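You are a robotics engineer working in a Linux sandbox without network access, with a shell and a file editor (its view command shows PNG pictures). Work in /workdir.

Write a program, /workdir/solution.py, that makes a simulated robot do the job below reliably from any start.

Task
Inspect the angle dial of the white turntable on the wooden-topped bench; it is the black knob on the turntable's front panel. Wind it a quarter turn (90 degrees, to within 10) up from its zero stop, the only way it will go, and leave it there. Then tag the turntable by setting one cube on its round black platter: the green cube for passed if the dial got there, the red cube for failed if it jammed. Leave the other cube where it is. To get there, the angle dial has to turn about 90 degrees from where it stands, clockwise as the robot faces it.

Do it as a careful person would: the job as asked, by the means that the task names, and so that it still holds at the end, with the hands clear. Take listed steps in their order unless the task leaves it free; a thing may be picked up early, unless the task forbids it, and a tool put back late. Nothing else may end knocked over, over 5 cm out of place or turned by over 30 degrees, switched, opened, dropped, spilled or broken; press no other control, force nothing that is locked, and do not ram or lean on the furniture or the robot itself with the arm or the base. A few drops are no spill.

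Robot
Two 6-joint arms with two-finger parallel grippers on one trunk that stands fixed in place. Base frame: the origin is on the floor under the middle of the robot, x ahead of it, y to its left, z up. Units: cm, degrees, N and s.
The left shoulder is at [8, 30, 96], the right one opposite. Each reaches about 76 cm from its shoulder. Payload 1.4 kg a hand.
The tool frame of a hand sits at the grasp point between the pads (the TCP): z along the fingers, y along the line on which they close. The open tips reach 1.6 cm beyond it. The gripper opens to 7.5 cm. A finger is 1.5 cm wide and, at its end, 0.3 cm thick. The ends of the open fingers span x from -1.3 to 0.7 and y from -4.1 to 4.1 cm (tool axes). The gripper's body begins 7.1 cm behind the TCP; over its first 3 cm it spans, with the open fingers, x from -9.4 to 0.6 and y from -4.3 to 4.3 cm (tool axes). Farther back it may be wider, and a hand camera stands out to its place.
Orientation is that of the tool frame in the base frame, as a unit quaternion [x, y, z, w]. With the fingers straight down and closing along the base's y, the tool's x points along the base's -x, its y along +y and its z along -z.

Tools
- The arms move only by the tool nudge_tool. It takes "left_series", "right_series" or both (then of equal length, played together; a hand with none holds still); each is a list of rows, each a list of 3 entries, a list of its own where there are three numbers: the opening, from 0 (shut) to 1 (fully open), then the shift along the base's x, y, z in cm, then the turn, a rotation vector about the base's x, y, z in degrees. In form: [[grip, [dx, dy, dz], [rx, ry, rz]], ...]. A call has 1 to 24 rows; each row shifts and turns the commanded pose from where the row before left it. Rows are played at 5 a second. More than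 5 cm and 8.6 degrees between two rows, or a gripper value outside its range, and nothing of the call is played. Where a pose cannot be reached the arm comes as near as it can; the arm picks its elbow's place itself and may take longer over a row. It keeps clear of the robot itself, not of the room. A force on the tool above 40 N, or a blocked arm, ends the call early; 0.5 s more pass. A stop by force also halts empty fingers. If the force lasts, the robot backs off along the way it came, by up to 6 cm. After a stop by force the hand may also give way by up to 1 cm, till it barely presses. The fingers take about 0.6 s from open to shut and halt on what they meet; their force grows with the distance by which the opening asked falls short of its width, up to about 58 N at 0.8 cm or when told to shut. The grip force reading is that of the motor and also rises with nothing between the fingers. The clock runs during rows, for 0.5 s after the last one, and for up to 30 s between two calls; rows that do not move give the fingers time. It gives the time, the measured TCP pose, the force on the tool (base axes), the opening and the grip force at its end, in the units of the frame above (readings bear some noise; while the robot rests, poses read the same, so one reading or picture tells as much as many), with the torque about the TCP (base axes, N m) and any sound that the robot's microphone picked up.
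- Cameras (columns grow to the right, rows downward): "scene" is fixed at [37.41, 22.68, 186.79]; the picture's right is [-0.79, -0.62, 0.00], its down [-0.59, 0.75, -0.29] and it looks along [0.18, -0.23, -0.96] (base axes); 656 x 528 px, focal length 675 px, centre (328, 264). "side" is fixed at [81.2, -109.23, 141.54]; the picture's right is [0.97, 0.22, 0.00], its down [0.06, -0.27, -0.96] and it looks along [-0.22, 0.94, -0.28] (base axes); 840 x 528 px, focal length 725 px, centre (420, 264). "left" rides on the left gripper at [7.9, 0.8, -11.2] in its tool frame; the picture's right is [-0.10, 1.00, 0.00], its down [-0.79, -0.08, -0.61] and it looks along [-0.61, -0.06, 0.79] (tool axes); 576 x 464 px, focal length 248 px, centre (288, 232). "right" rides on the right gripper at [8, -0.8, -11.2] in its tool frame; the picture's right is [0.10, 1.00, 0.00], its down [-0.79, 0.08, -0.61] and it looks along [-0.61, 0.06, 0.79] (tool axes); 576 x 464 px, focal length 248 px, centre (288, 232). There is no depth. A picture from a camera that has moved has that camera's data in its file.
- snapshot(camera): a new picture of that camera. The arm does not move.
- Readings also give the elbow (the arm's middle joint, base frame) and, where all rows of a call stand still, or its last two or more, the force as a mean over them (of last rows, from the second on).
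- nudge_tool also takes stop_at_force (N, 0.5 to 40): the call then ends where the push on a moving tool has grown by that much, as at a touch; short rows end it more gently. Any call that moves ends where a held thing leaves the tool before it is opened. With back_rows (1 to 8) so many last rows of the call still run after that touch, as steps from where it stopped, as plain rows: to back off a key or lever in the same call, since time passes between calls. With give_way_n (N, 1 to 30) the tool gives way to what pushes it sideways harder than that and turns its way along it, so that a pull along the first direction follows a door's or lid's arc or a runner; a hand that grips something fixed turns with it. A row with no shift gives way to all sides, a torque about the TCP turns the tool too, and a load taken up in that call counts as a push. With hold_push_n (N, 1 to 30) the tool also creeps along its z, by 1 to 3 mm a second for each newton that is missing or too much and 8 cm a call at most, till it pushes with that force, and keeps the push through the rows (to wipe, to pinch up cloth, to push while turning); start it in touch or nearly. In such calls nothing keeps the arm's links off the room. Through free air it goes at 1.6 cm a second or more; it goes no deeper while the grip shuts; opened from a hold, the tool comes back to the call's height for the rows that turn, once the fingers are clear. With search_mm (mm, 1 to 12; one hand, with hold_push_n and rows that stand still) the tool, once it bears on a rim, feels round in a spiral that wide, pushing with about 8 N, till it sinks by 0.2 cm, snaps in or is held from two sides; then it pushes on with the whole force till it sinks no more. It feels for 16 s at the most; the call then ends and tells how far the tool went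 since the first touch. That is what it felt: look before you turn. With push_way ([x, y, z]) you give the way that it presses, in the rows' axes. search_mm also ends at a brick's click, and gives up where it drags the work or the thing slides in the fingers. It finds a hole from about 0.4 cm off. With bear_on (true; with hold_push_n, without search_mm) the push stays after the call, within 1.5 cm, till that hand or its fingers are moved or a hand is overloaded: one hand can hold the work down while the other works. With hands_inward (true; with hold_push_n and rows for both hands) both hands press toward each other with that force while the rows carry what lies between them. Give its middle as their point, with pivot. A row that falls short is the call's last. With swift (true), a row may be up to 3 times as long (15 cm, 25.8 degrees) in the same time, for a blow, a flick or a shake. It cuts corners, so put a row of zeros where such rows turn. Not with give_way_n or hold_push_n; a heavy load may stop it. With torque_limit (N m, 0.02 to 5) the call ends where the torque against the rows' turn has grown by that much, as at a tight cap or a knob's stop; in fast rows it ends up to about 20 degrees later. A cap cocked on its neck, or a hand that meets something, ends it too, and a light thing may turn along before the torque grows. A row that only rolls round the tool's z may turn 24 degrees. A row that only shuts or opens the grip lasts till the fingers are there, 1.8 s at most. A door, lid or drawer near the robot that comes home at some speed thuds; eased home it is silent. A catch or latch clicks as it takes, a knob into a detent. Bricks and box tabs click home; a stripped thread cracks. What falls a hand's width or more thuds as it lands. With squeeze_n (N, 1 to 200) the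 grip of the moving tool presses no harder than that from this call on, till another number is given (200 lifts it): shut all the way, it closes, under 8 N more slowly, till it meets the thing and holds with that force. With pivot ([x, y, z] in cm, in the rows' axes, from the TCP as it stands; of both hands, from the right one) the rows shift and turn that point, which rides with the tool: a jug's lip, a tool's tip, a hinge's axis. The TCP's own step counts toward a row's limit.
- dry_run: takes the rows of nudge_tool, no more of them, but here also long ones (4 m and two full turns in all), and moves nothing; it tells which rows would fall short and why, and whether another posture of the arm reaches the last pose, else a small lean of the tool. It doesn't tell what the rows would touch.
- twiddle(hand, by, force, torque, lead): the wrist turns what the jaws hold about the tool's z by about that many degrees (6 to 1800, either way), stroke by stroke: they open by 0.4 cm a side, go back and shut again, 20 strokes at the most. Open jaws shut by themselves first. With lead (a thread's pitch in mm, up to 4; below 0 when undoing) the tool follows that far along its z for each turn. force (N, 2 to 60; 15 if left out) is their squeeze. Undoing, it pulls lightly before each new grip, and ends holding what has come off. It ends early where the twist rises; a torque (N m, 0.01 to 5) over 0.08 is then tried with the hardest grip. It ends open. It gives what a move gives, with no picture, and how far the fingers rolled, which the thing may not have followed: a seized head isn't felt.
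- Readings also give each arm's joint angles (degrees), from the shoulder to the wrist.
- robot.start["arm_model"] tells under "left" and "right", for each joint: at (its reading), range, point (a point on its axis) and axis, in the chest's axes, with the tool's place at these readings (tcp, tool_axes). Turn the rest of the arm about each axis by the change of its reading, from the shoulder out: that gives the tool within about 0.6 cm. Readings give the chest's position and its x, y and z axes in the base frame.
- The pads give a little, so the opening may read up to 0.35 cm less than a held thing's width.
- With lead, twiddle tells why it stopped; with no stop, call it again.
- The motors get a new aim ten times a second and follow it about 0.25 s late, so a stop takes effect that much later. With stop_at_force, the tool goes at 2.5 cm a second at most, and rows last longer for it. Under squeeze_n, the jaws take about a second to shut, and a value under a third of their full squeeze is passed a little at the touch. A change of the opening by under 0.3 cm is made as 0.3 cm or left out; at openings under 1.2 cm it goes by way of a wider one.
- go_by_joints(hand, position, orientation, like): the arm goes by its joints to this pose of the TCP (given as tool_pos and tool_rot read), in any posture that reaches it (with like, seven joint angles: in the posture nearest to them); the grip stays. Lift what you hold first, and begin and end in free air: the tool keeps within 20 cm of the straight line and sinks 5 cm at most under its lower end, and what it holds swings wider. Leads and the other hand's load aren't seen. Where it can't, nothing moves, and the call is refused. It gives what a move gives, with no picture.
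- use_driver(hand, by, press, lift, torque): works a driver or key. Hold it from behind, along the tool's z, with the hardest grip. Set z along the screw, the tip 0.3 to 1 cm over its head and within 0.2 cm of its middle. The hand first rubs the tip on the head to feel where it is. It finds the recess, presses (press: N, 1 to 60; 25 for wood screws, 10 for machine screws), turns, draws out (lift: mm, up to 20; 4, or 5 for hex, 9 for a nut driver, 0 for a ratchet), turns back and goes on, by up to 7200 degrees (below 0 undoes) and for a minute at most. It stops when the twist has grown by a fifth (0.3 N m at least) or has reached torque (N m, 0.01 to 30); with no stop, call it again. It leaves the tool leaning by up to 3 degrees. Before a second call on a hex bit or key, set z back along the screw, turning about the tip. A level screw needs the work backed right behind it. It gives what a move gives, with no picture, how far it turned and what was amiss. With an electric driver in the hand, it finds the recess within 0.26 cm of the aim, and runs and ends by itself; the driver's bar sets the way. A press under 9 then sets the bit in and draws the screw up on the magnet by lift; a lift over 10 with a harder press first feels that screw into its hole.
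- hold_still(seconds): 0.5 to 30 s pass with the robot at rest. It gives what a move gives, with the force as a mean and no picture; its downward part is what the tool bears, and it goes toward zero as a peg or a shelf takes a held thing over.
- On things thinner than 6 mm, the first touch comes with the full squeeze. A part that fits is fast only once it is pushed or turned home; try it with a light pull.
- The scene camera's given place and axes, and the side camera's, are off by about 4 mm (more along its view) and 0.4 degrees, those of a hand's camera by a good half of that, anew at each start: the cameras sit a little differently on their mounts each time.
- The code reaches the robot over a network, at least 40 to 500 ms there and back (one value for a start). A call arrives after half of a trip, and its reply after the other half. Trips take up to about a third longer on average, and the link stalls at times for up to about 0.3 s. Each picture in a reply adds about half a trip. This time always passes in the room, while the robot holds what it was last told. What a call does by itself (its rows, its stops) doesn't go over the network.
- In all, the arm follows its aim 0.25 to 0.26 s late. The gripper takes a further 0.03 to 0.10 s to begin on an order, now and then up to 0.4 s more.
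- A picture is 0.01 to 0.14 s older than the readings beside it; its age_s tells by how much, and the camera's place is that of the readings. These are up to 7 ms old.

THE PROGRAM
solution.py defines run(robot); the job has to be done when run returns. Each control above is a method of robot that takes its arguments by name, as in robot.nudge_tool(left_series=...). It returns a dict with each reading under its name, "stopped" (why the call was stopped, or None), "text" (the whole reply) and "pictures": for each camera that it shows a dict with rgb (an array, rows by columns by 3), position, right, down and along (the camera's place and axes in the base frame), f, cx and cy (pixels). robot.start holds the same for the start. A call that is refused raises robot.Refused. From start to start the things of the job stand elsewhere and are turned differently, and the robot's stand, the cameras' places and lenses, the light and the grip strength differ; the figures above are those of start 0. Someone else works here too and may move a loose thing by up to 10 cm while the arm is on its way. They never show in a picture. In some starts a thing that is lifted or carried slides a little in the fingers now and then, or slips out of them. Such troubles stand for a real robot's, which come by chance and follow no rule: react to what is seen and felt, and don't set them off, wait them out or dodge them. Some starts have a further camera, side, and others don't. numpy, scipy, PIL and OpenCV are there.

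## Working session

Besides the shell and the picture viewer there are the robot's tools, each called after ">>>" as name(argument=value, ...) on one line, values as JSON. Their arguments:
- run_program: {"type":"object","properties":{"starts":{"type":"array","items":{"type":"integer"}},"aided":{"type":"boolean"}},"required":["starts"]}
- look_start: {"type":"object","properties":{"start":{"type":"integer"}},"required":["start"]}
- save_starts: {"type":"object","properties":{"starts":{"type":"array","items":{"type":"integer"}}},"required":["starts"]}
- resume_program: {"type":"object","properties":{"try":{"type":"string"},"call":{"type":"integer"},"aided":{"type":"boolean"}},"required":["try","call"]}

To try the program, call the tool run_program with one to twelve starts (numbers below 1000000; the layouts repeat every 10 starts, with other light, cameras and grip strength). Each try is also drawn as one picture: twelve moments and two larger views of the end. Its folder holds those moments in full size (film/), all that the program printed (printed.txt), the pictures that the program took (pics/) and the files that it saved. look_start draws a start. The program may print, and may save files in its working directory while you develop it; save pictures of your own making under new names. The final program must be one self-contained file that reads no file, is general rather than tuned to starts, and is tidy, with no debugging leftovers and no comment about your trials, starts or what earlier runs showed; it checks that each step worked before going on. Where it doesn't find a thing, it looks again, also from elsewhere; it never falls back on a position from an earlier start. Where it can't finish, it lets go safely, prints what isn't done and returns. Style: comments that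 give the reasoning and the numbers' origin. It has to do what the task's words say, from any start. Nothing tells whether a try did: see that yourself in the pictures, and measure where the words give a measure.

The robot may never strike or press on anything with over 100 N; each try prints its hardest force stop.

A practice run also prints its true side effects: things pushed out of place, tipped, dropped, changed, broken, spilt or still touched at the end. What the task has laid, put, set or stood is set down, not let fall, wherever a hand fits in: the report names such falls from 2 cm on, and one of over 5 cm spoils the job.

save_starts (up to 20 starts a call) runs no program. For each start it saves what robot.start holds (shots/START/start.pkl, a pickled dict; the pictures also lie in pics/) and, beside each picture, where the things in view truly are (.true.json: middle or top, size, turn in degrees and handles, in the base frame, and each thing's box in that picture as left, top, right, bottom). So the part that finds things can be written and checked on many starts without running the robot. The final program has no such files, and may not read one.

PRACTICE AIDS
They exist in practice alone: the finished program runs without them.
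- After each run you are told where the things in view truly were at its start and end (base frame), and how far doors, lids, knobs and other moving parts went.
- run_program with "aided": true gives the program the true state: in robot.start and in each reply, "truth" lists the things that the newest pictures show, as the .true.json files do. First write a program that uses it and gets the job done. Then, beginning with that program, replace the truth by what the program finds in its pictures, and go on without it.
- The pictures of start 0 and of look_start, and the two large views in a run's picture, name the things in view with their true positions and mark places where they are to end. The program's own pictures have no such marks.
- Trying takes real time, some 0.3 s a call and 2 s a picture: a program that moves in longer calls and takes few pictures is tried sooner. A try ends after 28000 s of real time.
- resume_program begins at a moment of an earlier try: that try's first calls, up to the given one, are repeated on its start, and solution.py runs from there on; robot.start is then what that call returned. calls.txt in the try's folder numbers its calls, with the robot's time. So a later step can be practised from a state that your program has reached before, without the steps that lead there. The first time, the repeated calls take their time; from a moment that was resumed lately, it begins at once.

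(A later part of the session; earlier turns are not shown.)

```bash
cd /workdir; cat dev/m2_hand.py dev/m3_arm.py
```

```text
# ---------------------------------------------------------------- what a hand's camera sees

# In the tool's frame: a patch of the grey gripper body, and a finger's outline (two outer edges
# and the inner one, with y counted from the pad), measured in the hand camera's picture.
BODY = np.array([(0.6, y, z) for y in (-2, 2) for z in (-7.3, -9.5)])
FINGER = np.array([[(0.65, 0.22, 1.3), (0.65, 0.7, -1.4)], [(0.65, 0.7, -1.4), (0.65, 2.27, -5.0)],
                   [(-0.55, 0.0, 1.55), (-4.4, 0.0, -3.9)]])


def locate_by_fingers(view, mount, width):
    """The camera's true place on the hand, and the share of the fingers' outline that bears it out."""
    shares = np.linspace(0.08, 0.92, 12)[:, None]
    edges = [((a + shares * (b - a) + [0, width / 2, 0]) * [1, side, 1], np.tile((b - a) * [1, side, 1], (12, 1)),
              np.tile([0.0, way * side, 0.0], (12, 1)))
             for side in (-1, 1) for (a, b), way in zip(FINGER, (1, 1, -1))]
    group = (np.log(view.grey + 6.0), 0.1, *map(np.concatenate, zip(*edges)))
    x, share = fit_edges(view, mount.nudged, np.zeros(6), np.repeat([0.4, 0.3], 3), lambda pose: [group],
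                         (12, 7, 4, 2))
    return mount.nudged(x), share[0]


def rectangle(x, spans, step):
    """Points, tangents and outward directions along the sides of a rectangle on the panel."""
    sides = []
    for across, along in ((1, 2), (2, 1)):
        low, high = spans[along - 1]
        for edge, sign in zip(spans[across - 1], (-1, 1)):
            for value in np.arange(low + 0.35, high - 0.3, step):
                point = np.array([x, 0.0, 0.0])
                point[[across, along]] = edge, value
                sides.append((point, np.eye(3)[along], sign * np.eye(3)[across]))
    return [np.array(part) for part in zip(*sides)]


def locate_by_panel(view, camera):
    """The camera's true pose in the turntable's frame, given a guess at it; None if unsure."""
    corners = np.array([(PANEL_X, y, z) for y in PANEL[0] for z in PANEL[1]])
    expected = view.outline(corners, camera)
    if expected.sum() < 1500:
        return None
    blue = cv2.morphologyEx(np.uint8(view.colour("blue") > 0), cv2.MORPH_OPEN, np.ones((3, 3), np.uint8))
    border, window = rectangle(PANEL_X, PANEL, 0.4), rectangle(PANEL_X, DISPLAY, 0.4)
    spread = np.array([2.0, 2.0, 2.0, 5.0, 5.0, 5.0])

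    # The hand may be 6 degrees and 2 cm from where it is read, which is up to 60 pixels. So a
    # second guess comes from sliding the expected field over the blue in the picture.
    slide = 60
    left, top, width, height = cv2.boundingRect(np.uint8(expected))
    padded = np.pad(np.float32(blue), slide)[top:top + height + 2 * slide, left:left + width + 2 * slide]
    match = cv2.matchTemplate(padded, np.float32(expected[top:top + height, left:left + width]), cv2.TM_CCORR)
    shift = np.array(cv2.minMaxLoc(match)[3]) - slide
    middle = view.project(corners.mean(axis=0), camera)
    seen, due = (camera.R @ view.pose.R.T @ view.ray(pixel) for pixel in (middle + shift, middle))
    guesses = [np.zeros(6), np.r_[np.zeros(3), np.degrees(np.cross(seen, due))]]

    # A third one from the blue pieces there, joined and filled so that no lettering confuses it.
    near = view.outline(corners, camera.nudged(guesses[1]))
    pieces = [piece for piece, _ in patches(blue, 100) if share_of(near, piece) > 0.5]
    if pieces:
        field = np.zeros(view.shape, np.float32)
        cv2.fillConvexPoly(field, cv2.convexHull(cv2.findNonZero(np.uint8(np.any(pieces, axis=0)))), 1.0)
        guesses.append(fit_edges(view, camera.nudged, guesses[1], spread,
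                                 lambda pose: [(-field, 0.3, *border)], (24, 12, 6))[0])

    # The field ends at the white housing, the black window and the knob at the blue.
    red, blueness = view.rgb[..., 0], view.rgb[..., 2] - view.rgb[..., 0]

    def edges(pose):
        return [(red, 6.0, *border), (blueness, 5.0, *window), (blueness, 4.0, *knob_outline(pose))]

    fits = [fit_edges(view, camera.nudged, guess, spread, edges, reaches)
            for guess in guesses for reaches in ((4, 2.5, 2), (9, 5, 3, 2))]
    x, share = max(fits, key=lambda fit: fit[1].sum())
    if share[2] <= 0.3 and share[:2].min() > 0.3 and share.sum() > 1.55: print('   KNOBLESS', share, x)  #DBG
    # Seen from the side, the knob stands before the wood and adds little.
    return camera.nudged(x) if share[:2].min() > 0.3 and share.sum() > 1.55 else None


def knob_outline(camera):
    """The outline of the knob's head: a ring of 1.0 cm radius with a round rim about it."""
    rim = 0.38
    points, tangents, outward = circle(KNOB, KNOB_RADIUS - rim, *np.eye(3)[1:], 30)
    normals = unit(np.cross(tangents, points - camera.p))
    normals *= np.sign(np.sum(normals * outward, axis=1))[:, None]
    return points + rim * normals, tangents, normals


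def read_pointer(view, camera):
    """The knob's white mark in degrees clockwise from the top, or None if it is not plain to see."""
    cell = 0.03
    right, up = np.meshgrid(*[np.arange(-1.35, 1.35, cell)] * 2)
    points = np.stack([np.full_like(up, KNOB_FACE_X), KNOB[1] - right, KNOB[2] + up], axis=-1)
    face = sample(view.grey, view.project(points, camera), order=3)
    inside = np.hypot(right, up) < 1.25
    black, white = np.median(face[inside]), np.percentile(face[inside], 98.5)
    if white < 1.45 * black + 5:
        return None
    marks = [mark for mark, _ in patches(inside & (face > (black + white) / 2), 0.1 / cell ** 2)]
    for mark in sorted(marks, key=lambda mark: -face[mark].mean()):
        spots = np.column_stack([up[mark], right[mark]])
        weights = face[mark] - (black + white) / 2
        middle = np.average(spots, axis=0, weights=weights)
        spreads, axes = np.linalg.eigh(np.cov(spots.T, aweights=weights))
        # The mark runs from 0.3 to 1.2 cm out and is 0.2 cm wide. Where it lies and how it lies
        # are two readings of its angle; a glint on the rim lies across the radius and fails this.
        where, how = heading(middle), heading(axes[:, 1])
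        gap = wrap(how - where, 180.0)
        if 0.5 < length(middle) < 1.0 and spreads[1] > 4 * spreads[0] and abs(gap) < 14:
            return where + 0.6 * gap
    return None


# ---------------------------------------------------------------- room and clearance

class Block:
    """An upright box, with its plan rounded out by a radius (so also a cylinder)."""

    def __init__(self, frame, xs, ys, zs, radius=0.0):
        spans = np.array([xs, ys, zs], float)
        self.frame = Pose(frame.out(spans.mean(axis=1)), frame.R)
        self.half, self.radius = (spans[:, 1] - spans[:, 0]) / 2, radius

    def corners(self):
        return self.frame.out(2 * CORNERS * (self.half + [self.radius, self.radius, 0]))

    def distance(self, points):
        over = abs(self.frame.into(points)) - self.half
        x, y, z = over[..., 0], over[..., 1], over[..., 2]
        plan = np.hypot(np.maximum(x, 0), np.maximum(y, 0)) + np.minimum(np.maximum(x, y), 0) - self.radius
        return np.hypot(np.maximum(plan, 0), np.maximum(z, 0)) + np.minimum(np.maximum(plan, z), 0)


def cube_block(cube):
    return Block(cube, *[(-CUBE / 2, CUBE / 2)] * 3)


def stand_blocks(chest):
    """The plate that the arms stand on, and the pole behind them."""
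    return [Block(Pose(chest), (-7, 16), (-42, 42), (-14, -7)), Block(Pose(chest), (-4, -4), (0, 0), (-7, 120), 3.0)]


def fixed_blocks(table):
    """The bench, the turntable with its knob and button, and all that lies outside the work."""
    return [Block(table, (EDGE_X, 80), (-200, 200), (-100, 0)),
            Block(table, *HOUSING),
            Block(table, (0, 0), (0, 0), (0, PLATTER_TOP), PLATTER_RADIUS + 0.2),
            Block(table, (KNOB_FACE_X, PANEL_X), *[(c - KNOB_RADIUS, c + KNOB_RADIUS) for c in KNOB[1:]]),
            Block(table, (-14.2, PANEL_X), *[(c - 1.0, c + 1.0) for c in BUTTON[1:]]),
            Block(table, (-12, 80), (WORK[1][1], 200), (0, 80)),
            Block(table, (WORK[0][1], 80), (-200, 200), (0, 80))]


def find_things(view, table, known):
    """Blocks round whatever stands on the bench's wood, outside the mask of what is known."""
    cell = 0.5
    xs, ys = np.arange(EDGE_X + 1.5, WORK[0][1], cell), np.arange(*WORK[1], cell)
    foot = view.project(plan_grid(table, xs, ys, 0.0))
    seen = view.holds(foot) & ~sample(known, foot, 0)
    if seen.sum() < 500:
        return []
    # Shade changes the wood's brightness, but hardly its tint. Grey is 0.23 off that tint.
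    logs = np.log(cv2.GaussianBlur(view.rgb, (0, 0), 1.0) + 6.0)
    logs -= [np.median(sample(logs[..., k], foot)[seen]) for k in range(3)]
    odd = (length(logs[..., ::2] - logs[..., 1:2]) > 0.14) | (logs.mean(axis=2) < -1.0)
    odd = ndimage.binary_opening(odd & ~known, np.ones((7, 7)))              # cords and slivers drop out

    # A thing can only be so high over a spot if it covers that whole upright line in the picture.
    blocks, standing = [], seen & sample(odd, foot, 0)
    for low, high in ((2.0, 5.0), (5.0, TALLEST)):
        for z in np.linspace(0, low, 6):
            pixels = view.project(plan_grid(table, xs, ys, z))
            standing &= sample(odd | known, pixels, 0) | ~view.holds(pixels)
        for patch, _ in patches(standing, 8):
            rows, columns = np.nonzero(patch)
            middle, size, yaw = cv2.minAreaRect(np.float32(np.column_stack([xs[rows], ys[columns]])))
            spans = [(-side / 2 - cell, side / 2 + cell) for side in size]
            blocks.append(Block(table @ upright((*middle, 0), yaw), *spans, (0, high)))
    return blocks


def hand_balls(width, camera_y):
    """Balls (x, y, z, radius in the tool's frame) that cover a hand opened to this width.

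    The sizes are from the gripper's description and from side views of it.
    """
    balls = []
    # Each finger is a wedge: z, how far it reaches toward -x there, and how thick it is.
    for z, back, thick in ((1.6, -0.9, 0.3), (0.6, -1.7, 0.5), (-0.5, -2.6, 0.75), (-1.6, -3.6, 1.05),
                           (-2.9, -4.8, 1.45), (-4.3, -6.4, 1.9), (-5.7, -9.6, 2.3)):
        for x, side in itertools.product((0.65, back / 2, back), (-1, 1)):
            balls.append((x, side * (width / 2 + thick), z, 0.0))
    for x, y in itertools.product((0.6, -4.5, -9.6), (-4.8, -2.4, 0, 2.4, 4.8)):
        balls += [(x, y, -6.5, 0.0), (x, y, -9.0, 0.0)]
    balls += [(-4.45, 0, z, 3.0) for z in (-11, -14, -17)]
    balls += [(x, camera_y, -12.3, 0.7) for x in (0, 2, 4, 6)] + [(8.4, camera_y, -12.1, 1.6)]
    return np.array(balls)


def stack(poses):
    return np.array([pose.p for pose in poses]), np.array([pose.R for pose in poses])


def line(start, end, step=1.5, twist=4.0):
    """Poses along the straight way, without the first."""
    whole = start.step_to(end)
    count = int(np.ceil(max(length(whole[:3]) / step, length(whole[3:]) / twist, 1e-6)))
    return [start.nudged(whole * (k + 1) / count) for k in range(count)]


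class Chain:
    """The kinematics of one arm, for many poses at once.

    Its joints are: the swing about the upright axis, three bends in that plane, the wrist's
    swing out of it, and the roll.
    """

    def __init__(self, model, chest):
        points, axes = np.array(model["point"]), np.array(model["axis"])
        self.foot = chest + [*points[0, :2], points[1, 2]]
        self.out = length(points[1, :2] - points[0, :2])
        upper, fore = points[3] - points[1], points[4] - points[3]
        wrist = points[5] + axes[5] * ((points[6] - points[5]) @ axes[5])
        self.links = np.array([length(upper), length(fore), length(wrist - points[4])])
        self.tool = np.array(model["tool_axes"]) @ (model["tcp"] - wrist)
        self.straight = model["at"][3] - np.degrees(np.arccos(unit(upper) @ unit(fore)))
        ranges = np.array(model["range"])[[0, 1, 3, 4, 5, 6]]
        ranges[0] = np.sort(ranges[0] * axes[0, 2])
        ranges[2, 0] = self.straight
        ranges[4] -= 90.0                     # it reads 90 with the hand in the arm's plane
        self.ranges = ranges

    def joints(self, p, R):
        wrist = p - R @ self.tool - self.foot
        swing = np.arctan2(wrist[:, 1], wrist[:, 0])
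        rest = Rotation.from_rotvec(-swing[:, None] * UP).as_matrix() @ R
        last = np.arctan2(rest[:, 0, 2], rest[:, 2, 2])
        out = np.hypot(wrist[:, 0], wrist[:, 1]) - self.out - self.links[2] * np.sin(last)
        up = wrist[:, 2] - self.links[2] * np.cos(last)
        a, b = self.links[:2]
        cosine = (out ** 2 + up ** 2 - a * a - b * b) / (2 * a * b)
        bend = np.arccos(np.clip(cosine, -1, 1))
        shoulder = np.arctan2(out, up) - np.arctan2(b * np.sin(bend), a + b * np.cos(bend))
        bend -= np.maximum(cosine - 1, 0)     # out of reach shows as an elbow beyond straight
        q = np.degrees(np.column_stack([swing, shoulder, bend, last - shoulder - bend,
                                        -np.arcsin(np.clip(rest[:, 1, 2], -1, 1)),
                                        np.arctan2(rest[:, 1, 0], rest[:, 1, 1])]))
        return wrap(q + [0, 0, self.straight, -self.straight, 0, 0])

    def slack(self, q):
        """Degrees left to the nearest end of a joint's range, or to a straight elbow."""
        return np.minimum(q - self.ranges[:, 0], self.ranges[:, 1] - q).min(axis=-1)

    def place(self, q):
        """The tool's place and axes, and the shoulder, elbow, wrist bend and wrist swing."""
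        swing = np.radians(q[:, 0])
        ahead = np.column_stack([np.cos(swing), np.sin(swing), 0 * swing])
        leans = np.cumsum(q[:, 1:4], axis=1) - [0, self.straight, 0]
        knots = [self.foot + self.out * ahead]
        for link, lean in zip(self.links, np.radians(leans.T)[..., None]):
            knots.append(knots[-1] + link * (np.sin(lean) * ahead + np.cos(lean) * UP))
        R = (Rotation.from_euler("ZYX", np.column_stack([q[:, 0], leans[:, 2], q[:, 4]]), degrees=True)
             * Rotation.from_rotvec(q[:, 5:] * UP, degrees=True)).as_matrix()
        return knots[-1] + R @ self.tool, R, knots

    def balls(self, q, hand):
        """Middles (pose, ball, 3) and radii of balls that cover the hand and the arm."""
        p, R, (shoulder, elbow, bend, wrist) = self.place(q)
        motor = wrist + 6.0 * unit(np.cross(wrist - bend, np.cross(UP, shoulder - self.foot)))
        links = [elbow + share * (end - elbow) for end in (shoulder, bend) for share in (0.33, 0.67)]
        links += [elbow, bend, wrist, motor]
        middles = np.concatenate([p[:, None] + hand[:, :3] @ R.transpose(0, 2, 1), np.stack(links, axis=1)], axis=1)
        return middles, np.r_[hand[:, 3], 4.5, 4.5, 4.5, 4.5, 6.0, 4.5, 4.5, 3.8]

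    def clearance(self, q, hand, blocks):
        middles, radii = self.balls(q, hand)
        return np.min([(block.distance(middles) - radii).min(axis=1) for block in blocks], axis=0)


# ---------------------------------------------------------------- moving an arm

JAW_GAP = 7.5
ROOM = 4.0      # clearance on free ways: the hand may be 2 cm and 6 degrees from where it is read
LAG = 3.5       # a free arm rests within 1.5 cm of its aim; at 3 to 7 N a cm, more is still short of a force stop


class Arm:
    """One arm. Its poses are true ones: the reading plus what the hand's camera found it to be off."""

    def __init__(self, robot, side):
        self.robot, self.side = robot, side
        self.chain = Chain(robot.start["arm_model"][side], np.array(robot.start["chest position"]))
        self.take(robot.start)
        self.aim = self.read
        self.error = np.zeros(6)
        self.grip = 1.0
        self.held = None        # a cube's pose in the tool's frame
        self.given_mount = self.mount = self.read.inverse() @ View(robot.start["pictures"][side]).pose
        self.mount_share = 0.75

    def take(self, reply):
        self.reply = reply
        self.read = Pose(self.reading("tool_pos"), Rotation.from_quat(self.reading("tool_rot")).as_matrix())

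    def reading(self, name):
        return np.array(self.reply[f"{self.side}_{name}"])

    @property
    def pose(self):
        return self.read.nudged(self.error)

    @property
    def width(self):
        return float(self.reading("gripper_width"))

    @property
    def q(self):
        return self.chain.joints(*stack([self.pose]))[0]

    def holding(self):
        if self.grip > 0 or self.width < CUBE - 1.0:
            self.held = None
        return self.held is not None

    def hand(self, width=None):
        return hand_balls(self.grip * JAW_GAP if width is None else width, self.mount.p[1])

    def blocks(self):
        """This arm as an obstacle for the other one."""
        middles, radii = self.chain.balls(self.q[None], self.hand()[::5])
        return [Block(Pose(p), (0, 0), (0, 0), (-r - 1, r + 1), r + 1) for p, r in zip(middles[0], radii)]

    def hides(self, view):
        """Mask of what this arm may hide in a picture."""
        mask = np.zeros(view.shape, np.uint8)
        middles, radii = self.chain.balls(self.q[None], self.hand(JAW_GAP))
        for middle, radius in zip(middles[0], radii + 3.0):
            pixel = np.clip(view.project(middle), -4000, 4000)
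            cv2.circle(mask, tuple(map(int, pixel)), int(view.f * radius / length(middle - view.pose.p)), 1, -1)
        return mask > 0

    def look(self):
        """A picture from this hand, posed where its camera is believed to be."""
        view = View(self.robot.snapshot(camera=self.side)["pictures"][self.side])
        view.balance(view.outline(BODY, self.mount))
        if self.grip > 0.5:
            mount, share = locate_by_fingers(view, self.given_mount, self.width)
            if share > self.mount_share:
                self.mount, self.mount_share = mount, share
        view.pose = self.pose @ self.mount
        return view

    def found_at(self, camera):
        """Take this as the camera's true pose, unless that is more off than a hand can be."""
        error = self.read.step_to(camera @ self.mount.inverse())
        credible = length(error[:3]) < 5.5 and length(error[3:]) < 12
        if credible:
            self.error = error
        return credible

    def play(self, aims, **options):
        """Send the aims as rows. Gives why the arm stopped early, or None."""
        aims = [aim for a, b in zip([self.aim] + aims, aims) for aim in line(a, b, 4.5, 8.0)]
        for first in range(0, len(aims), 24):
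            part = aims[first:first + 24]
            steps = [a.step_to(b) for a, b in zip([self.aim] + part, part)]
            rows = [[self.grip, step[:3].tolist(), step[3:].tolist()] for step in steps]
            self.take(self.robot.nudge_tool(**{f"{self.side}_series": rows}, **options))
            if self.reply["stopped"]:
                self.aim = self.read
                return self.reply["stopped"]
            self.aim = part[-1]
            if length(self.aim.p - self.read.p) > LAG:
                return "it is held back"
        return None

    def follow(self, poses, keep_lead=True, **options):
        """Go through true poses.

        The soft joints rest some millimetres short of their aim. On a short way that lead stays
        as it is; over a long one it means nothing any more and is faded out.
        """
        lead = self.read.step_to(self.aim)
        lead /= max(1.0, length(lead[:3]) / 1.5, length(lead[3:]) / 6.0)      # more would be pressing on something
        shares = np.ones(len(poses)) if keep_lead else np.linspace(1, 0, len(poses) + 1)[1:]
        return self.play([pose.nudged(-self.error).nudged(share * lead) for pose, share in zip(poses, shares)],
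                         **options)

    def move(self, goal, step=1.5, twist=4.0, **options):
        return self.follow(line(self.pose, goal, step, twist), **options)

    def settle(self, goal, within=0.15):
        """Go to the goal and add what the arm falls short to its aim, a few times at most."""
        for _ in range(5):
            short = self.pose.step_to(goal)
            if length(short[:3]) < within and length(short[3:]) < 1.5:
                break
            stopped = self.move(goal, 0.8, 3.0)
            if stopped:
                return stopped
        print('      settled', self.pose.step_to(goal), 'lead', self.read.step_to(self.aim), self.reading('ft_force'))  #DBG
        return "it falls short" if length(goal.p - self.pose.p) > within + 0.5 else None

    def jaws(self, width, rows=1, **options):
        self.grip = float(np.clip(width / JAW_GAP, 0, 1))
        self.play([self.aim] * rows, **options)
        return self.width

    def strain(self, poses, width, blocks, held=None, spare=-0.2):
        """A cost for going through these poses: 0 with room enough, infinite with less than `spare`."""
        q = self.chain.joints(*stack(poses))
        slack = self.chain.slack(q).min()
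        if slack < 8:
            return np.inf
        hand = self.hand(width)
        hand[:, 3] += 0.05 * np.minimum(length(hand[:, :3]), 15)     # the hand's lean is unsure by 3 degrees
        if held:
            hand = np.vstack([hand, np.pad(held.out(CORNERS * CUBE), ((0, 0), (0, 1)))])
        room = self.chain.clearance(q, hand, blocks).min()
        return 0.5 * max(28 - slack, 0) + 30 * max(1.2 - room, 0) if room > spare else np.inf

    def route(self, goal, blocks, hand):
        """Joint angles along a clear way to the goal's: straight, or by the best of many detours."""
        start = self.q
        chance = np.random.default_rng(0)
        shares = np.linspace(0, 1, 16)[:, None]
        ends = self.chain.clearance(np.array([start, goal]), hand, blocks)
        best = (-np.inf, None)
        for spread in [0] + [8] * 40 + [16] * 60 + [30] * 100:
            via = start + chance.uniform(0.1, 0.9) * (goal - start) + spread * chance.normal(size=6)
            q = np.vstack([start + shares * (via - start), via + shares[1:] * (goal - via)])
            if spread and self.chain.slack(via) < 10:
                continue
            # Near its ends a way can be no clearer than they are.
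            gone = np.r_[0, np.cumsum(length(np.diff(q, axis=0)))]
            due = np.minimum(ROOM, np.minimum(ends[0] + 0.03 * gone, ends[1] + 0.03 * (gone[-1] - gone)))
            lack = np.max(due - self.chain.clearance(q, hand, blocks))
            worth = -gone[-1] - 200 * max(lack - 0.1, 0)
            if worth > best[0] and lack < ROOM / 2:
                best = (worth, q)
            if lack < 0.1 and spread == 0:
                break
        return best[1]

    def travel(self, goal, blocks, pace=1.0, hand=None):
        """Go a long way through free air, to a pose or to joint angles."""
        if isinstance(goal, Pose):
            goal = self.chain.joints(*stack([goal]))[0]
        q = self.route(goal, blocks, self.hand() if hand is None else hand)
        if q is None:
            raise Trouble(f"no clear way for the {self.side} arm")
        # Rows of 3 cm and 6 degrees at most, shorter at both ends so that the arm does not jerk.
        p, R, _ = self.chain.place(q)
        twists = np.degrees(Rotation.from_matrix(R[1:] @ R[:-1].transpose(0, 2, 1)).magnitude())
        gone = np.r_[0, np.cumsum(np.maximum(length(np.diff(p, axis=0)) / 3.0, twists / 6.0) + 1e-6)] / pace
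        rows = np.minimum(1.0, np.minimum(*np.array([[1], [-1]]) * np.arange(int(gone[-1]) + 3)
                                          + [[1], [int(gone[-1]) + 3]]) / 3)
        marks = np.cumsum(rows) / rows.sum() * gone[-1]
        p, R, _ = self.chain.place(np.column_stack([np.interp(marks, gone, joint) for joint in q.T]))
        stopped = self.follow([Pose(*pose) for pose in zip(p, R)], keep_lead=False)
        if stopped:
            raise Trouble(f"the {self.side} arm was stopped on its way: {stopped}")
```

```bash
cd /workdir; cat dev/m4_job.py
```

```text
# ---------------------------------------------------------------- poses for the job

# Drawn back over its own base, an arm is out of the other's way and hides little of the bench.
REST = np.array([0.0, -25.0, 118.0, 70.0, 0.0, 0.0])
# Raised, the hand is no farther out than it starts, and its camera overlooks the bench.
RAISED = np.array([0.0, -5.0, 72.0, 78.0, 0.0, 0.0])

DIAL_GOAL, DIAL_TOLERANCE = 90.0, 10.0
KNOB_GAP = 4.2         # 0.7 cm of play on either side of the knob
# Squeeze (N) and torque limit (N m) of a light turn and of a firm one. A dial that stands both
# is jammed. The firm one is still about a third of what fingers can put on a knob of this size.
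EFFORTS = ((10.0, 0.2), (20.0, 0.3))


def dial_pose(table, roll, back=0.0, tilt=20.0):
    """The hand at the knob, rolled about the knob's axis and drawn back along the fingers.

    The fingers dip by 20 degrees so that the camera under them clears the bench's edge. The
    point (-0.4, 0, 0.65) of the pads takes the head, which keeps the tips 0.6 cm off the panel.
    """
    R = turn([roll, 0, 0]) @ hand_axes(0, tilt)
    return table @ Pose(KNOB - R @ [-0.4, 0, 0.65] - back * R[:, 2], R)


# The TCP takes the cube a little short of its middle and above it. The fingertips still pass
# the middle, but the hand reaches farther and its camera hangs higher.
SHORT, RISE = 0.8, 0.7
STANDOFF = 10.0
CLEAR = 4.2            # of a carried cube over the platter; a stretched arm sags by up to 1.7 cm unread
CUBE_SQUEEZE = 30.0
PITCHES = range(12, 61, 4)

Plan = collections.namedtuple("Plan", "arm colour cube width grasp top hover place")


def clear_of(pose, by):
    """Drawn up and back, 20 degrees steeper than the fingers dip.

    Any steeper, and the cube would drop out of the hand camera's picture.
    """
    return pose.shifted(-by * pose.R @ turn([0, 20, 0]) @ UP)


def way_down(pose):
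    return [clear_of(pose, by) for by in np.linspace(STANDOFF, 0, 5)]


def hand_at(middle, yaw, pitch):
    """The hand that holds a cube with its middle here."""
    return Pose(upright(middle, yaw).out([-SHORT, 0, RISE]), hand_axes(yaw, pitch))


def grasps(cube):
    """Ways to take a cube by two upright faces: how far askew, the fingers' dip, and the pose."""
    for side, askew, pitch in itertools.product(range(4), (0, 12, -12, 24, -24), PITCHES):
        yield abs(askew), pitch, hand_at(cube.p, heading(cube.R[:, 0]) + 90 * side + askew, pitch)


def placings(table, foot):
    """Ways to set a cube on the platter: how far off its middle, the fingers' dip, and the pose."""
    middle = table.out([0, 0, PLATTER_TOP + CUBE / 2])
    ahead = unit((middle - foot) * [1, 1, 0])
    for off, aside, pitch in itertools.product(np.arange(0, 6.6, 0.5), (0, 12, -12), PITCHES):
        yield off, pitch, hand_at(middle - off * ahead, heading(ahead) + aside, pitch)


def in_jaws(hand, cube):
    """The cube in the tool's frame, once the jaws have turned it square to themselves."""
    return hand.inverse() @ upright(cube.p, heading(hand.R[:, 1]))


def at_level(hand, held, z):
    """The hand raised or lowered until the lowest corner of what it holds is at this height."""
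    return hand.shifted((z - (hand @ held).out(CORNERS * CUBE)[:, 2].min()) * UP)


def way_up(grasp, top):
    """Off the bench, sideways to under the top pose, and up to it."""
    lifted = grasp.shifted(1.8 * UP)
    aside = Pose([*top.p[:2], grasp.p[2] + 4.0], grasp.R)
    return line(grasp, lifted, 0.7) + line(lifted, aside) + line(aside, top)


def lifts(table, cube, things):
    """Sideways shifts to lift a cube with, each with a cost, the best first.

    A load is best raised over clear bench: its corners 2 cm from other things (5.5 cm from its
    middle) and 5.5 cm from the bench's edge (9 from its middle).
    """
    shifts = np.array([table.R @ (x, y, 0) for x in range(-4, 5, 2) for y in range(-4, 5, 2)])
    spots = cube.p + shifts
    room = np.min([block.distance(spots * [1, 1, 0] + table.p * UP)
                   for block in things + [Block(table, *HOUSING), Block(table, *PLATE)]], axis=0)
    brink = np.maximum(EDGE_X + 9 - table.into(spots)[:, 0], 0)
    costs = np.clip(5.5 - room, 0, 5.5) + 0.5 * brink ** 2 + 0.2 * length(shifts)
    return [(costs[k], shifts[k]) for k in np.argsort(costs)]


def carries(table, grasp, held, place, shifts):
    """Ways to carry a cube: a cost, and the poses up beside the platter and over its place.

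    The hand may have to begin its turn on the way up, but the cube should stay level if it can.
    """
    level = table.p[2] + PLATTER_TOP + CLEAR
    hover = at_level(place.shifted(-unit(place.R[:, 2] * [1, 1, 0])), held, level)
    twist = turn_between(grasp.R, place.R)
    tops = {share: at_level(grasp.nudged(np.r_[0, 0, 0, share * twist]), held, level) for share in (0.0, 0.3, 0.8)}
    for (cost, shift), share in itertools.product(shifts, tops):
        yield cost + 0.15 * share * length(twist[:2]), tops[share].shifted(shift), hover


def moved(old, new):
    return length(new.p - old.p) > 1.0 or abs(wrap(heading(new.R[:, 0]) - heading(old.R[:, 0]), 90)) > 6


def on_platter(table, cube):
    """Whether the cube stands on the platter with all four corners, and 0.5 cm to spare."""
    return length(table.into(cube.p)[:2]) < PLATTER_RADIUS - CUBE / np.sqrt(2) - 0.5


def must(stopped):
    if stopped:
        raise Trouble(f"the arm did not get through its move: {stopped}")


# ---------------------------------------------------------------- the job

class Job:
    def __init__(self, robot):
        self.robot = robot
        self.chest = np.array(robot.start["chest position"], float)
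        self.arms = [Arm(robot, side) for side in ("left", "right")]
        self.table = None
        self.zero = None        # where the dial's mark stood at first
        self.cubes, self.things = {}, []
        self.failed_grasps = []

    def other(self, arm):
        return self.arms[1 - self.arms.index(arm)]

    def blocks(self, arm):
        """What this arm must always keep clear of."""
        return stand_blocks(self.chest) + self.other(arm).blocks() + (fixed_blocks(self.table) if self.table else [])

    def travel(self, arm, goal):
        """A long way, above all that may stand on the bench beside the turntable."""
        loose = [Block(self.table, (EDGE_X, 80), (-200, HOUSING[1][0]), (0, TALLEST))] if self.table else []
        arm.travel(goal, self.blocks(arm) + loose + [cube_block(cube) for cube in self.cubes.values()])

    def rest(self, arm):
        self.travel(arm, REST)
        arm.error = np.zeros(6)

    def retire(self, arm):
        """Draw an open hand back from what it is at, and bring the arm to rest."""
        if self.table and self.table.into(arm.pose.p)[0] > EDGE_X - 3:
            arm.move(clear_of(arm.pose, STANDOFF), 1.0)
        self.rest(arm)

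    def scene(self):
        return View(self.robot.snapshot(camera="scene")["pictures"]["scene"])

    def lookouts(self, spots):
        """Raise a hand toward each of these spots in turn and yield its arm, the nearer arm first."""
        for arm in sorted(self.arms, key=lambda arm: length(spots[0] - arm.chain.foot)):
            for spot in spots:
                q = np.r_[heading(spot - arm.chain.foot), RAISED[1:]]
                if arm.chain.clearance(q[None], arm.hand(), self.blocks(arm))[0] > ROOM:
                    self.travel(arm, q)
                    yield arm
            self.rest(arm)

    # ------------------------------------------------------------ the turntable

    def find_turntable(self):
        self.table = find_turntable(View(self.robot.start["pictures"]["scene"]), self.chest[2])
        for arm in self.arms:
            self.rest(arm)
        self.table = find_turntable(self.scene(), self.chest[2]) or self.table
        if self.table is None:
            self.search_turntable()

    def search_turntable(self):
        """Look for the turntable with the hands' cameras: ahead, and 45 degrees to either side."""
        for arm in self.lookouts([self.chest + turn(angle * UP) @ [70, 0, 0] for angle in (0, -45, 45)]):
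            # A hand's unknown lean spoils the fit of the rim, so the panel has to confirm the find.
            view = arm.look()
            rough = find_turntable(view, self.chest[2], least=0.25)
            if rough and self.place_turntable(view, rough):
                # From 25 cm, that lean matters half as much.
                near = dial_pose(self.table, 0, 15, 35)
                if arm.strain([near], JAW_GAP, self.blocks(arm)) < np.inf:
                    self.travel(arm, near)
                    self.place_turntable(arm.look(), self.table)
                self.rest(arm)
                return
        raise Trouble("the turntable is not to be found")

    def place_turntable(self, view, guess):
        """Set the turntable's frame by its panel in a hand's picture. Gives whether that worked."""
        camera = locate_by_panel(view, guess.inverse() @ view.pose)
        if camera:
            seen = view.pose @ camera.inverse()
            self.table = upright(seen.out(KNOB), heading(seen.R[:, 0])) @ Pose(-KNOB)
        print('    placed table', camera is not None, self.table and (self.table.p, heading(self.table.R[:, 0])))  #DBG
        return camera is not None

    # ------------------------------------------------------------ the dial

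    def sight_panel(self, arm):
        """Correct the arm's pose by the panel. Gives whether that worked, and the mark's angle."""
        view = arm.look()
        camera = locate_by_panel(view, self.table.inverse() @ view.pose)
        if camera is None or not arm.found_at(self.table @ camera):
            return False, None
        return True, read_pointer(view, camera)

    def read_dial(self, arm, first):
        """The mark's angle, once the views from two poses agree on it."""
        others = [(0, 5, 22), (-12, 7, 25), (12, 7, 18), (0, 10, 30), (-10, 13, 25), (10, 12, 35)]
        marks, located = [], False
        for roll, back, tilt in [first] + others:
            if located or back >= first[1]:        # no nearer until the hand knows where it is
                must(arm.move(dial_pose(self.table, roll, back, tilt)))
                seen, mark = self.sight_panel(arm)
                located |= seen
                note(f"mark {mark}", arm)
                if mark is not None:
                    for other in marks:
                        if abs(wrap(mark - other)) < 4:
                            return other + wrap(mark - other) / 2
                    marks.append(mark)
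        raise Trouble("the dial's mark cannot be made out")

    def stroke(self, arm, by, squeeze, torque):
        """Take the knob, turn it by that much or till it resists, and let go.

        Gives whether the fingers had the knob.
        """
        arm.grip = KNOB_GAP / JAW_GAP
        for back, step in ((3.0, 1.5), (0.0, 0.8)):
            goal = dial_pose(self.table, -by / 2, back)
            if arm.move(goal, step):
                return False
            self.sight_panel(arm)
            if arm.settle(goal):
                return False
        held = abs(arm.jaws(0, squeeze_n=squeeze) - 2 * KNOB_RADIUS) < 0.4
        note("shut", arm)
        if held:
            rolls = np.linspace(-by / 2, by / 2, 2 + int(abs(by) / 2.0))[1:]
            arm.follow([dial_pose(self.table, roll) for roll in rolls], torque_limit=torque)
            note("turned", arm)
        arm.jaws(KNOB_GAP)
        note("opened", arm)
        return held

    def wind_dial(self, arm):
        """Wind the dial a quarter turn. Gives True if it got there and False if it jammed."""
        self.travel(arm, dial_pose(self.table, 0, 9, 30))
        mark = self.read_dial(arm, (0, 9, 30))
        if self.zero is None:
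            self.zero = mark
        note(f"zero {self.zero:.1f}", arm)
        angle, stalls = wrap(mark - self.zero), 0
        for _ in range(10):
            missing = DIAL_GOAL - angle
            if abs(missing) < 4 or stalls == len(EFFORTS):
                break
            # Strokes of up to 50 degrees keep the camera, which swings under the knob, off the bench.
            held = self.stroke(arm, missing / np.ceil(abs(missing) / 50), *EFFORTS[stalls])
            across = self.table.R.T @ arm.pose.R[:, 1]
            before, angle = angle, wrap(self.read_dial(arm, (heading(across[1:]), 3.5, 20)) - self.zero)
            note(f"angle {angle:.1f}", arm)
            stalls += held and abs(angle - before) < 3
        reached = abs(DIAL_GOAL - angle) < DIAL_TOLERANCE
        if not reached and stalls < len(EFFORTS):
            raise Trouble(f"the dial stands at {angle:.0f} degrees and the fingers keep missing it")
        print(f"The dial {'got to' if reached else 'jammed at'} {angle:.0f} degrees.")
        return reached

    def inspect_dial(self):
        """Wind the dial with the arm that is most at ease there. Gives whether it passed."""
        def ease(arm):
            poses = [dial_pose(self.table, roll, back) for roll in (-25, 0, 25) for back in (0, 9)]
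            q = arm.chain.joints(*stack(poses))
            return min(arm.chain.slack(q).min(), 2 * arm.chain.clearance(q, arm.hand(), self.other(arm).blocks()).min())

        for attempt in range(3):
            if attempt and self.zero is None:       # the panel was not where it seemed from above
                self.search_turntable()
            arm = max(self.arms, key=ease)
            try:
                return self.wind_dial(arm)
            except Trouble as trouble:
                print(f"Backing off the dial, as {trouble}.")
            finally:
                arm.jaws(max(arm.width, KNOB_GAP))
                self.retire(arm)
        raise Trouble("three attempts at the dial came to nothing")
```

```bash
cd /workdir; cat dev/m5_cube.py dev/m6_run.py; cat dev/dbg.py dev/e9.py dev/e11.py dev/e12.py
```

```text
    # ------------------------------------------------------------ the cube

    def survey(self):
        """Note where the cubes and the other loose things stand. Gives the colours seen.

        What is not seen, or what an arm hides, is taken to be where it was.
        """
        view = self.scene()
        hidden = self.arms[0].hides(view) | self.arms[1].hides(view)
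        turntable = view.outline(self.table.out(TURNTABLE))
        view.balance(turntable & ~hidden & (view.grey > np.percentile(view.grey[turntable], 60))
                     & view.outline(Block(self.table, *HOUSING).corners()))
        known, seen = hidden | turntable, []
        for colour in ("green", "red"):
            cube = find_cube(view, self.table, colour)
            if cube:
                self.cubes[colour] = cube
                known |= view.outline(cube.out(CORNERS * (CUBE + 0.8)))
                seen.append(colour)
        self.things = find_things(view, self.table, known) + [
            thing for thing in self.things if share_of(hidden, view.outline(thing.corners())) > 0.3]
        print('    survey', seen, {k: (self.table.into(c.p), round(heading(c.R[:, 0]))) for k, c in self.cubes.items()}, len(self.things))  #DBG
        return seen

    def locate(self, colour):
        """Where the cube is now: from above or, failing that twice, from the raised hands."""
        if colour in self.survey() or colour in self.survey():
            return self.cubes[colour]
        for arm in self.lookouts(self.table.out([(-10, y, 0) for y in (-15, -40, 10)])):
            self.sight_panel(arm)       # where the panel is in view, this takes out the hand's lean
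            cube = find_cube(arm.look(), self.table, colour)
            note(f"lookout {cube and self.table.into(cube.p)}", arm)
            if cube:
                self.cubes[colour] = cube
                self.rest(arm)
                return cube
        raise Trouble(f"the {colour} cube is not to be found")

    def loose(self, colour):
        """All loose things but the cube of this colour."""
        return self.things + [cube_block(cube) for name, cube in self.cubes.items() if name != colour]

    def surroundings(self, arm, colour):
        return self.blocks(arm) + self.loose(colour)

    def plan(self, colour):
        """The easiest way to take the cube where it stands and set it on the platter, or None."""
        cube = self.cubes[colour]
        pairs = []
        for arm in self.arms:
            blocks = self.surroundings(arm, colour)
            places = [(arm.strain(way_down(pose), JAW_GAP, blocks) + 0.5 * off ** 2, pitch, pose)
                      for off, pitch, pose in placings(self.table, arm.chain.foot)]
            for (askew, pitch, pose), width in itertools.product(grasps(cube), (JAW_GAP, CUBE + 1.4)):
                if askew and width < JAW_GAP:
                    continue
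                cost = arm.strain(way_down(pose), width, blocks) + 0.8 * askew + 3 * (JAW_GAP - width)
                cost += 12 * sum(length(pose.p - failed.p) < 1.0 and length(turn_between(pose.R, failed.R)) < 10
                                 for failed in self.failed_grasps)
                # The cube tips by what the fingers' dip changes between the two; it rights itself
                # from 45 degrees, and from 24 its middle sinks by less than a centimetre.
                pairs += [(cost + other + 0.03 * (pitch - dip) ** 2 + 0.003 * (pitch - 40) ** 2, arm, width, pose, place)
                          for other, dip, place in places if cost + other < np.inf and abs(pitch - dip) <= 24]
        shifts = lifts(self.table, cube, self.loose(colour))
        least, best = np.inf, None
        for cost, arm, width, grasp, place in sorted(pairs, key=lambda pair: pair[0])[:150]:
            held, blocks = in_jaws(grasp, cube), self.surroundings(arm, colour)
            for extra, top, hover in carries(self.table, grasp, held, place, shifts):
                if cost + extra < least:
                    way = way_up(grasp, top)[3:] + line(top, hover)
                    total = cost + extra + arm.strain(way, CUBE, blocks, held)
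                    if total < least:
                        least, best = total, Plan(arm, colour, cube, width, grasp, top, hover, place)
        show_plan(self, best, least)  #DBG
        return best

    def check_scene(self, plan):
        """See that nobody has moved a cube since the plan. Gives whether its own one was seen."""
        before = dict(self.cubes)
        seen = self.survey()
        if any(moved(before[colour], self.cubes[colour]) for colour in before):
            raise Trouble("a cube has been moved")
        return plan.colour in seen

    def align(self, plan, within):
        """Correct the arm's pose by the cube. Gives whether that worked."""
        arm = plan.arm
        view = arm.look()
        seen = sight_cube(view, plan.colour, plan.cube, within)
        if seen and arm.found_at(plan.cube @ seen.inverse() @ view.pose):
            note("aligned", arm)
            return True
        note("cube not seen", arm)
        # The bench's edge or the other cube may hide too much of it for a fit. What does show
        # must then lie where the cube is due.
        due = view.outline(plan.cube.out(CORNERS * (CUBE + 2.0)))
        for patch, _ in patches(view.colour(plan.colour) > 0, 1000):
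            if share_of(due, patch) < 0.8 and (due & patch).any():
                raise Trouble("the cube is not where it was seen from above")
        return False

    def pick(self, plan):
        arm = plan.arm
        self.travel(arm, clear_of(plan.grasp, STANDOFF))
        note("standoff", arm)
        confirmed = self.check_scene(plan)
        if arm.strain(way_down(plan.grasp), plan.width, self.surroundings(arm, plan.colour), spare=-1.0) == np.inf:
            raise Trouble("something has been put in the hand's way")
        if not self.align(plan, 4.5):
            raise Trouble("the hand does not see the cube where it was")
        if not confirmed and not self.failed_grasps and length(arm.error[:2]) > 2.2:
            raise Trouble("the cube seems to have been moved")       # a hand is hardly that far off sideways
        arm.grip = plan.width / JAW_GAP
        for by, step in ((5.0, 1.0), (2.5, 1.0), (0.0, 0.8)):
            must(arm.move(clear_of(plan.grasp, by), step))
            if not self.align(plan, 1.5):
                self.check_scene(plan)
        must(arm.settle(plan.grasp, 0.35))
        width = arm.jaws(0, squeeze_n=CUBE_SQUEEZE)
        note("gripped", arm)
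        if abs(width - CUBE) > 0.6:
            raise Trouble("the fingers did not get the cube by two faces")
        arm.held = in_jaws(arm.pose, plan.cube)

    def check_hold(self, plan):
        """See that the fingers still have the cube, and how it sits in them now."""
        arm = plan.arm
        if not arm.holding():
            raise Trouble("the cube has slipped out")
        seen = sight_cube(arm.look(), plan.colour, arm.pose @ arm.held, 3.0)
        if seen:
            print('    in hand', arm.held.step_to(arm.pose.inverse() @ seen))  #DBG
            arm.held = arm.pose.inverse() @ seen
        note("carry", arm)

    def carry(self, plan):
        """Lift the cube and take it over the platter, in legs short enough to notice a snag."""
        arm, level = plan.arm, self.table.p[2] + PLATTER_TOP + CLEAR
        must(arm.follow(way_up(plan.grasp, plan.top), keep_lead=False))
        for stop in [plan.top] + line(plan.top, plan.hover, 9.0, 30.0):
            self.check_hold(plan)
            must(arm.move(at_level(stop, arm.held, level)))
        self.check_hold(plan)

    def set_down(self, plan, hand, width):
        """Lower the cube onto what is under it with the hand at this pose, and open to this width."""
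        arm = plan.arm
        spot = hand.p + SHORT * unit(hand.R[:, 2] * [1, 1, 0])
        hand = hand.shifted((spot - (hand @ arm.held).p) * [1, 1, 0])
        touch = at_level(hand, arm.held, support_height(self.table, spot))
        must(arm.move(touch.shifted(3.0 * UP)))
        must(arm.move(touch.shifted(1.4 * UP), 0.5))
        # Friction drowns the force of so light a touch. It shows in that the hand stops sinking:
        # the joints can stick for two steps of 0.5 cm, but not for three.
        stalls = 0
        for _ in range(14):
            height = arm.pose.p[2]
            must(arm.play([arm.aim.shifted(-0.5 * UP)]))
            stalls = stalls + 1 if height - arm.pose.p[2] < 0.17 else 0
            note(f"down {arm.pose.p[2]-touch.p[2]:.2f} stalls {stalls}", arm)
            if stalls == 3:
                break
        else:
            raise Trouble("the cube meets nothing to stand on")
        arm.play([arm.aim.shifted(0.8 * UP)])        # takes off most of the pressure
        note("eased", arm)
        self.cubes[plan.colour] = arm.pose @ arm.held
        arm.jaws(width)
        note("released", arm)

    def withdraw(self, plan):
        """Get the hand clear. A cube still in it is set down where it came from, or else where it is."""
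        arm = plan.arm
        for back in (True, False):
            try:
                if back and arm.holding() and arm.pose.p[2] > plan.grasp.p[2] + 4:
                    arm.move(arm.pose.shifted(max(plan.top.p[2] - arm.pose.p[2], 0) * UP))
                    must(arm.move(plan.top))
                if arm.holding():
                    self.set_down(plan, plan.grasp if back else arm.pose, plan.width)
            except Trouble as trouble:
                print(f"The cube is not set down, as {trouble}.")
        if arm.holding():
            raise Trouble("the hand has found no place to set the cube down")
        arm.jaws(max(arm.width, plan.width))
        self.retire(arm)

    def tag(self, colour):
        """Set the cube of this colour on the platter."""
        placed = False
        for attempt in itertools.count():
            there = on_platter(self.table, self.locate(colour))
            # A cube that slipped out and fell onto the platter is set down anew where a hand can reach it.
            plan = None if there and placed or attempt == 6 else self.plan(colour)
            if plan is None:
                if there:
                    return
                raise Trouble(f"the {colour} cube cannot be taken to the platter from where it is")
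            try:
                self.pick(plan)
                self.carry(plan)
                self.set_down(plan, plan.place, JAW_GAP)
                placed = True
            except Trouble as trouble:
                print(f"Starting over with the cube, as {trouble}.")
                self.failed_grasps.append(plan.grasp)
                placed = False
            self.withdraw(plan)

    def give_up(self):
        """Bring the empty hands to rest. One that found no place for its cube does not drop it."""
        for arm in self.arms:
            try:
                if not arm.holding():
                    arm.jaws(max(arm.width, KNOB_GAP))
                    self.retire(arm)
            except (Trouble, self.robot.Refused) as trouble:
                print(f"The {arm.side} arm stays where it is, as {trouble}.")


def run(robot):
    job = Job(robot)
    undone = "the dial is not inspected and the turntable is not tagged"
    try:
        job.find_turntable()
        job.survey()
        colour = "green" if job.inspect_dial() else "red"
        undone = f"the turntable is not tagged with the {colour} cube"
        job.tag(colour)
        print(f"The {colour} cube stands on the platter.")
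    except (Trouble, robot.Refused) as trouble:
        print(f"Not done: {undone}, as {trouble}.")
        job.give_up()

import pickle
np.set_printoptions(precision=2,suppress=True,linewidth=250)
_n=[0]; LAST={}
def spy(robot):
    """log every snapshot"""
    class R:
        def __init__(s): s.start=robot.start; s.Refused=robot.Refused
        def __getattr__(s,k):
            f=getattr(robot,k)
            def g(**kw):
                r=f(**kw)
                if 'truth' in r: LAST['truth']=r['truth']
                if 't' in r: LAST['r']={k:v for k,v in r.items() if k not in('pictures','text','truth')}
                if r.get('stopped'): print('   [stopped]',r['stopped'][:70],r['left_tool_pos'],r['right_tool_pos'])
                extra=[k for k in r if 'sound' in k or 'heard' in k]
                if extra: print('   [sound]',[(k,r[k]) for k in extra])
                if k=='snapshot' and kw['camera']=='scene': print('    true',[(t['centre'],t['yaw'],t['tilt']) for t in r.get('truth') or [] if t['name']=='cube'])
                if k=='snapshot':
                    c=kw['camera']; d=dict(r['pictures'][c]); d.update(cam=c,truth=r.get('truth'),read=LAST.get('r'))
                    pickle.dump(d,open(f'snap_{_n[0]:03d}.pkl','wb')); _n[0]+=1
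                return r
            return g
    return R()
def dial_now():
    return [t['now'] for t in LAST.get('truth',[]) if t['name']=='angle dial']
def print(*a,**k):
    import builtins
    with open('log.txt','a') as f: builtins.print(*a,**k,file=f)
def note(tag,arm):
    print(f"{arm.reply['t']:6.1f} {arm.side[0]} {tag:28s}",'p',arm.pose.p,'err',arm.error,'lead',arm.read.step_to(arm.aim),'F',arm.reading('ft_force'),'w',arm.width,arm.reading('finger_force'),dial_now() if TAG[0] is None else cubes_now(arm))
TAG=[None]
def cubes_now(arm):
    c=[t for t in LAST.get('truth',[]) if t['name']=='cube']
    if not c: return ''
    t=min(c,key=lambda t:length(arm.pose.p-t['centre'])); return t['centre'],t['yaw'],t['tilt']
def show_plan(job,P,least):
    if not P: print('plan NONE'); return
    pit=lambda q:np.degrees(np.arcsin(-q.R[2,2])); T=job.table
    print(f'plan {P.arm.side} cost {least:.1f} cube',T.into(P.cube.p),f'yaw {heading(T.R.T@P.grasp.R[:,2]):.0f} pitch {pit(P.grasp):.0f}>{pit(P.top):.0f}>{pit(P.place):.0f} w {P.width} shift',(T.R.T@(P.top.p-P.grasp.p))[:2],'place',T.into(P.place.p),
      'slack',[round(P.arm.chain.slack(P.arm.chain.joints(*stack(w))).min()) for w in (way_down(P.grasp),way_up(P.grasp,P.top)+line(P.top,P.hover),way_down(P.place))])

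_run=run; _tag=Job.tag
def tag(self,c): TAG[0]=1; _tag(self,c)
Job.tag=tag
def run(robot): _run(spy(robot))
DIAL_GOAL=150.
def run(robot):
    job=Job(spy(robot))
    job.find_turntable(); TAG[0]=1
    radii=[15.0,12.5,11.3,10.3]
    radius=radii[int(abs(robot.start['pictures']['scene']['f'])*10)%4]
    real=job.carry
    def carry(plan):
        job.carry=real
        arm=plan.arm
        must(arm.follow(way_up(plan.grasp, plan.top), keep_lead=False))
        for pose in line(plan.top,plan.hover,0.3):
            if length(job.table.into((pose@arm.held).p)[:2])<radius: break
        must(arm.move(pose)); arm.settle(pose)
        print('DROP at',radius,job.table.into((arm.pose@arm.held).p))
        arm.jaws(JAW_GAP,3)
        raise Trouble('test drop')
    job.carry=carry
    try: job.tag('green'); print('DONE')
    except Trouble as t: print('FAILED',t); job.give_up()
```

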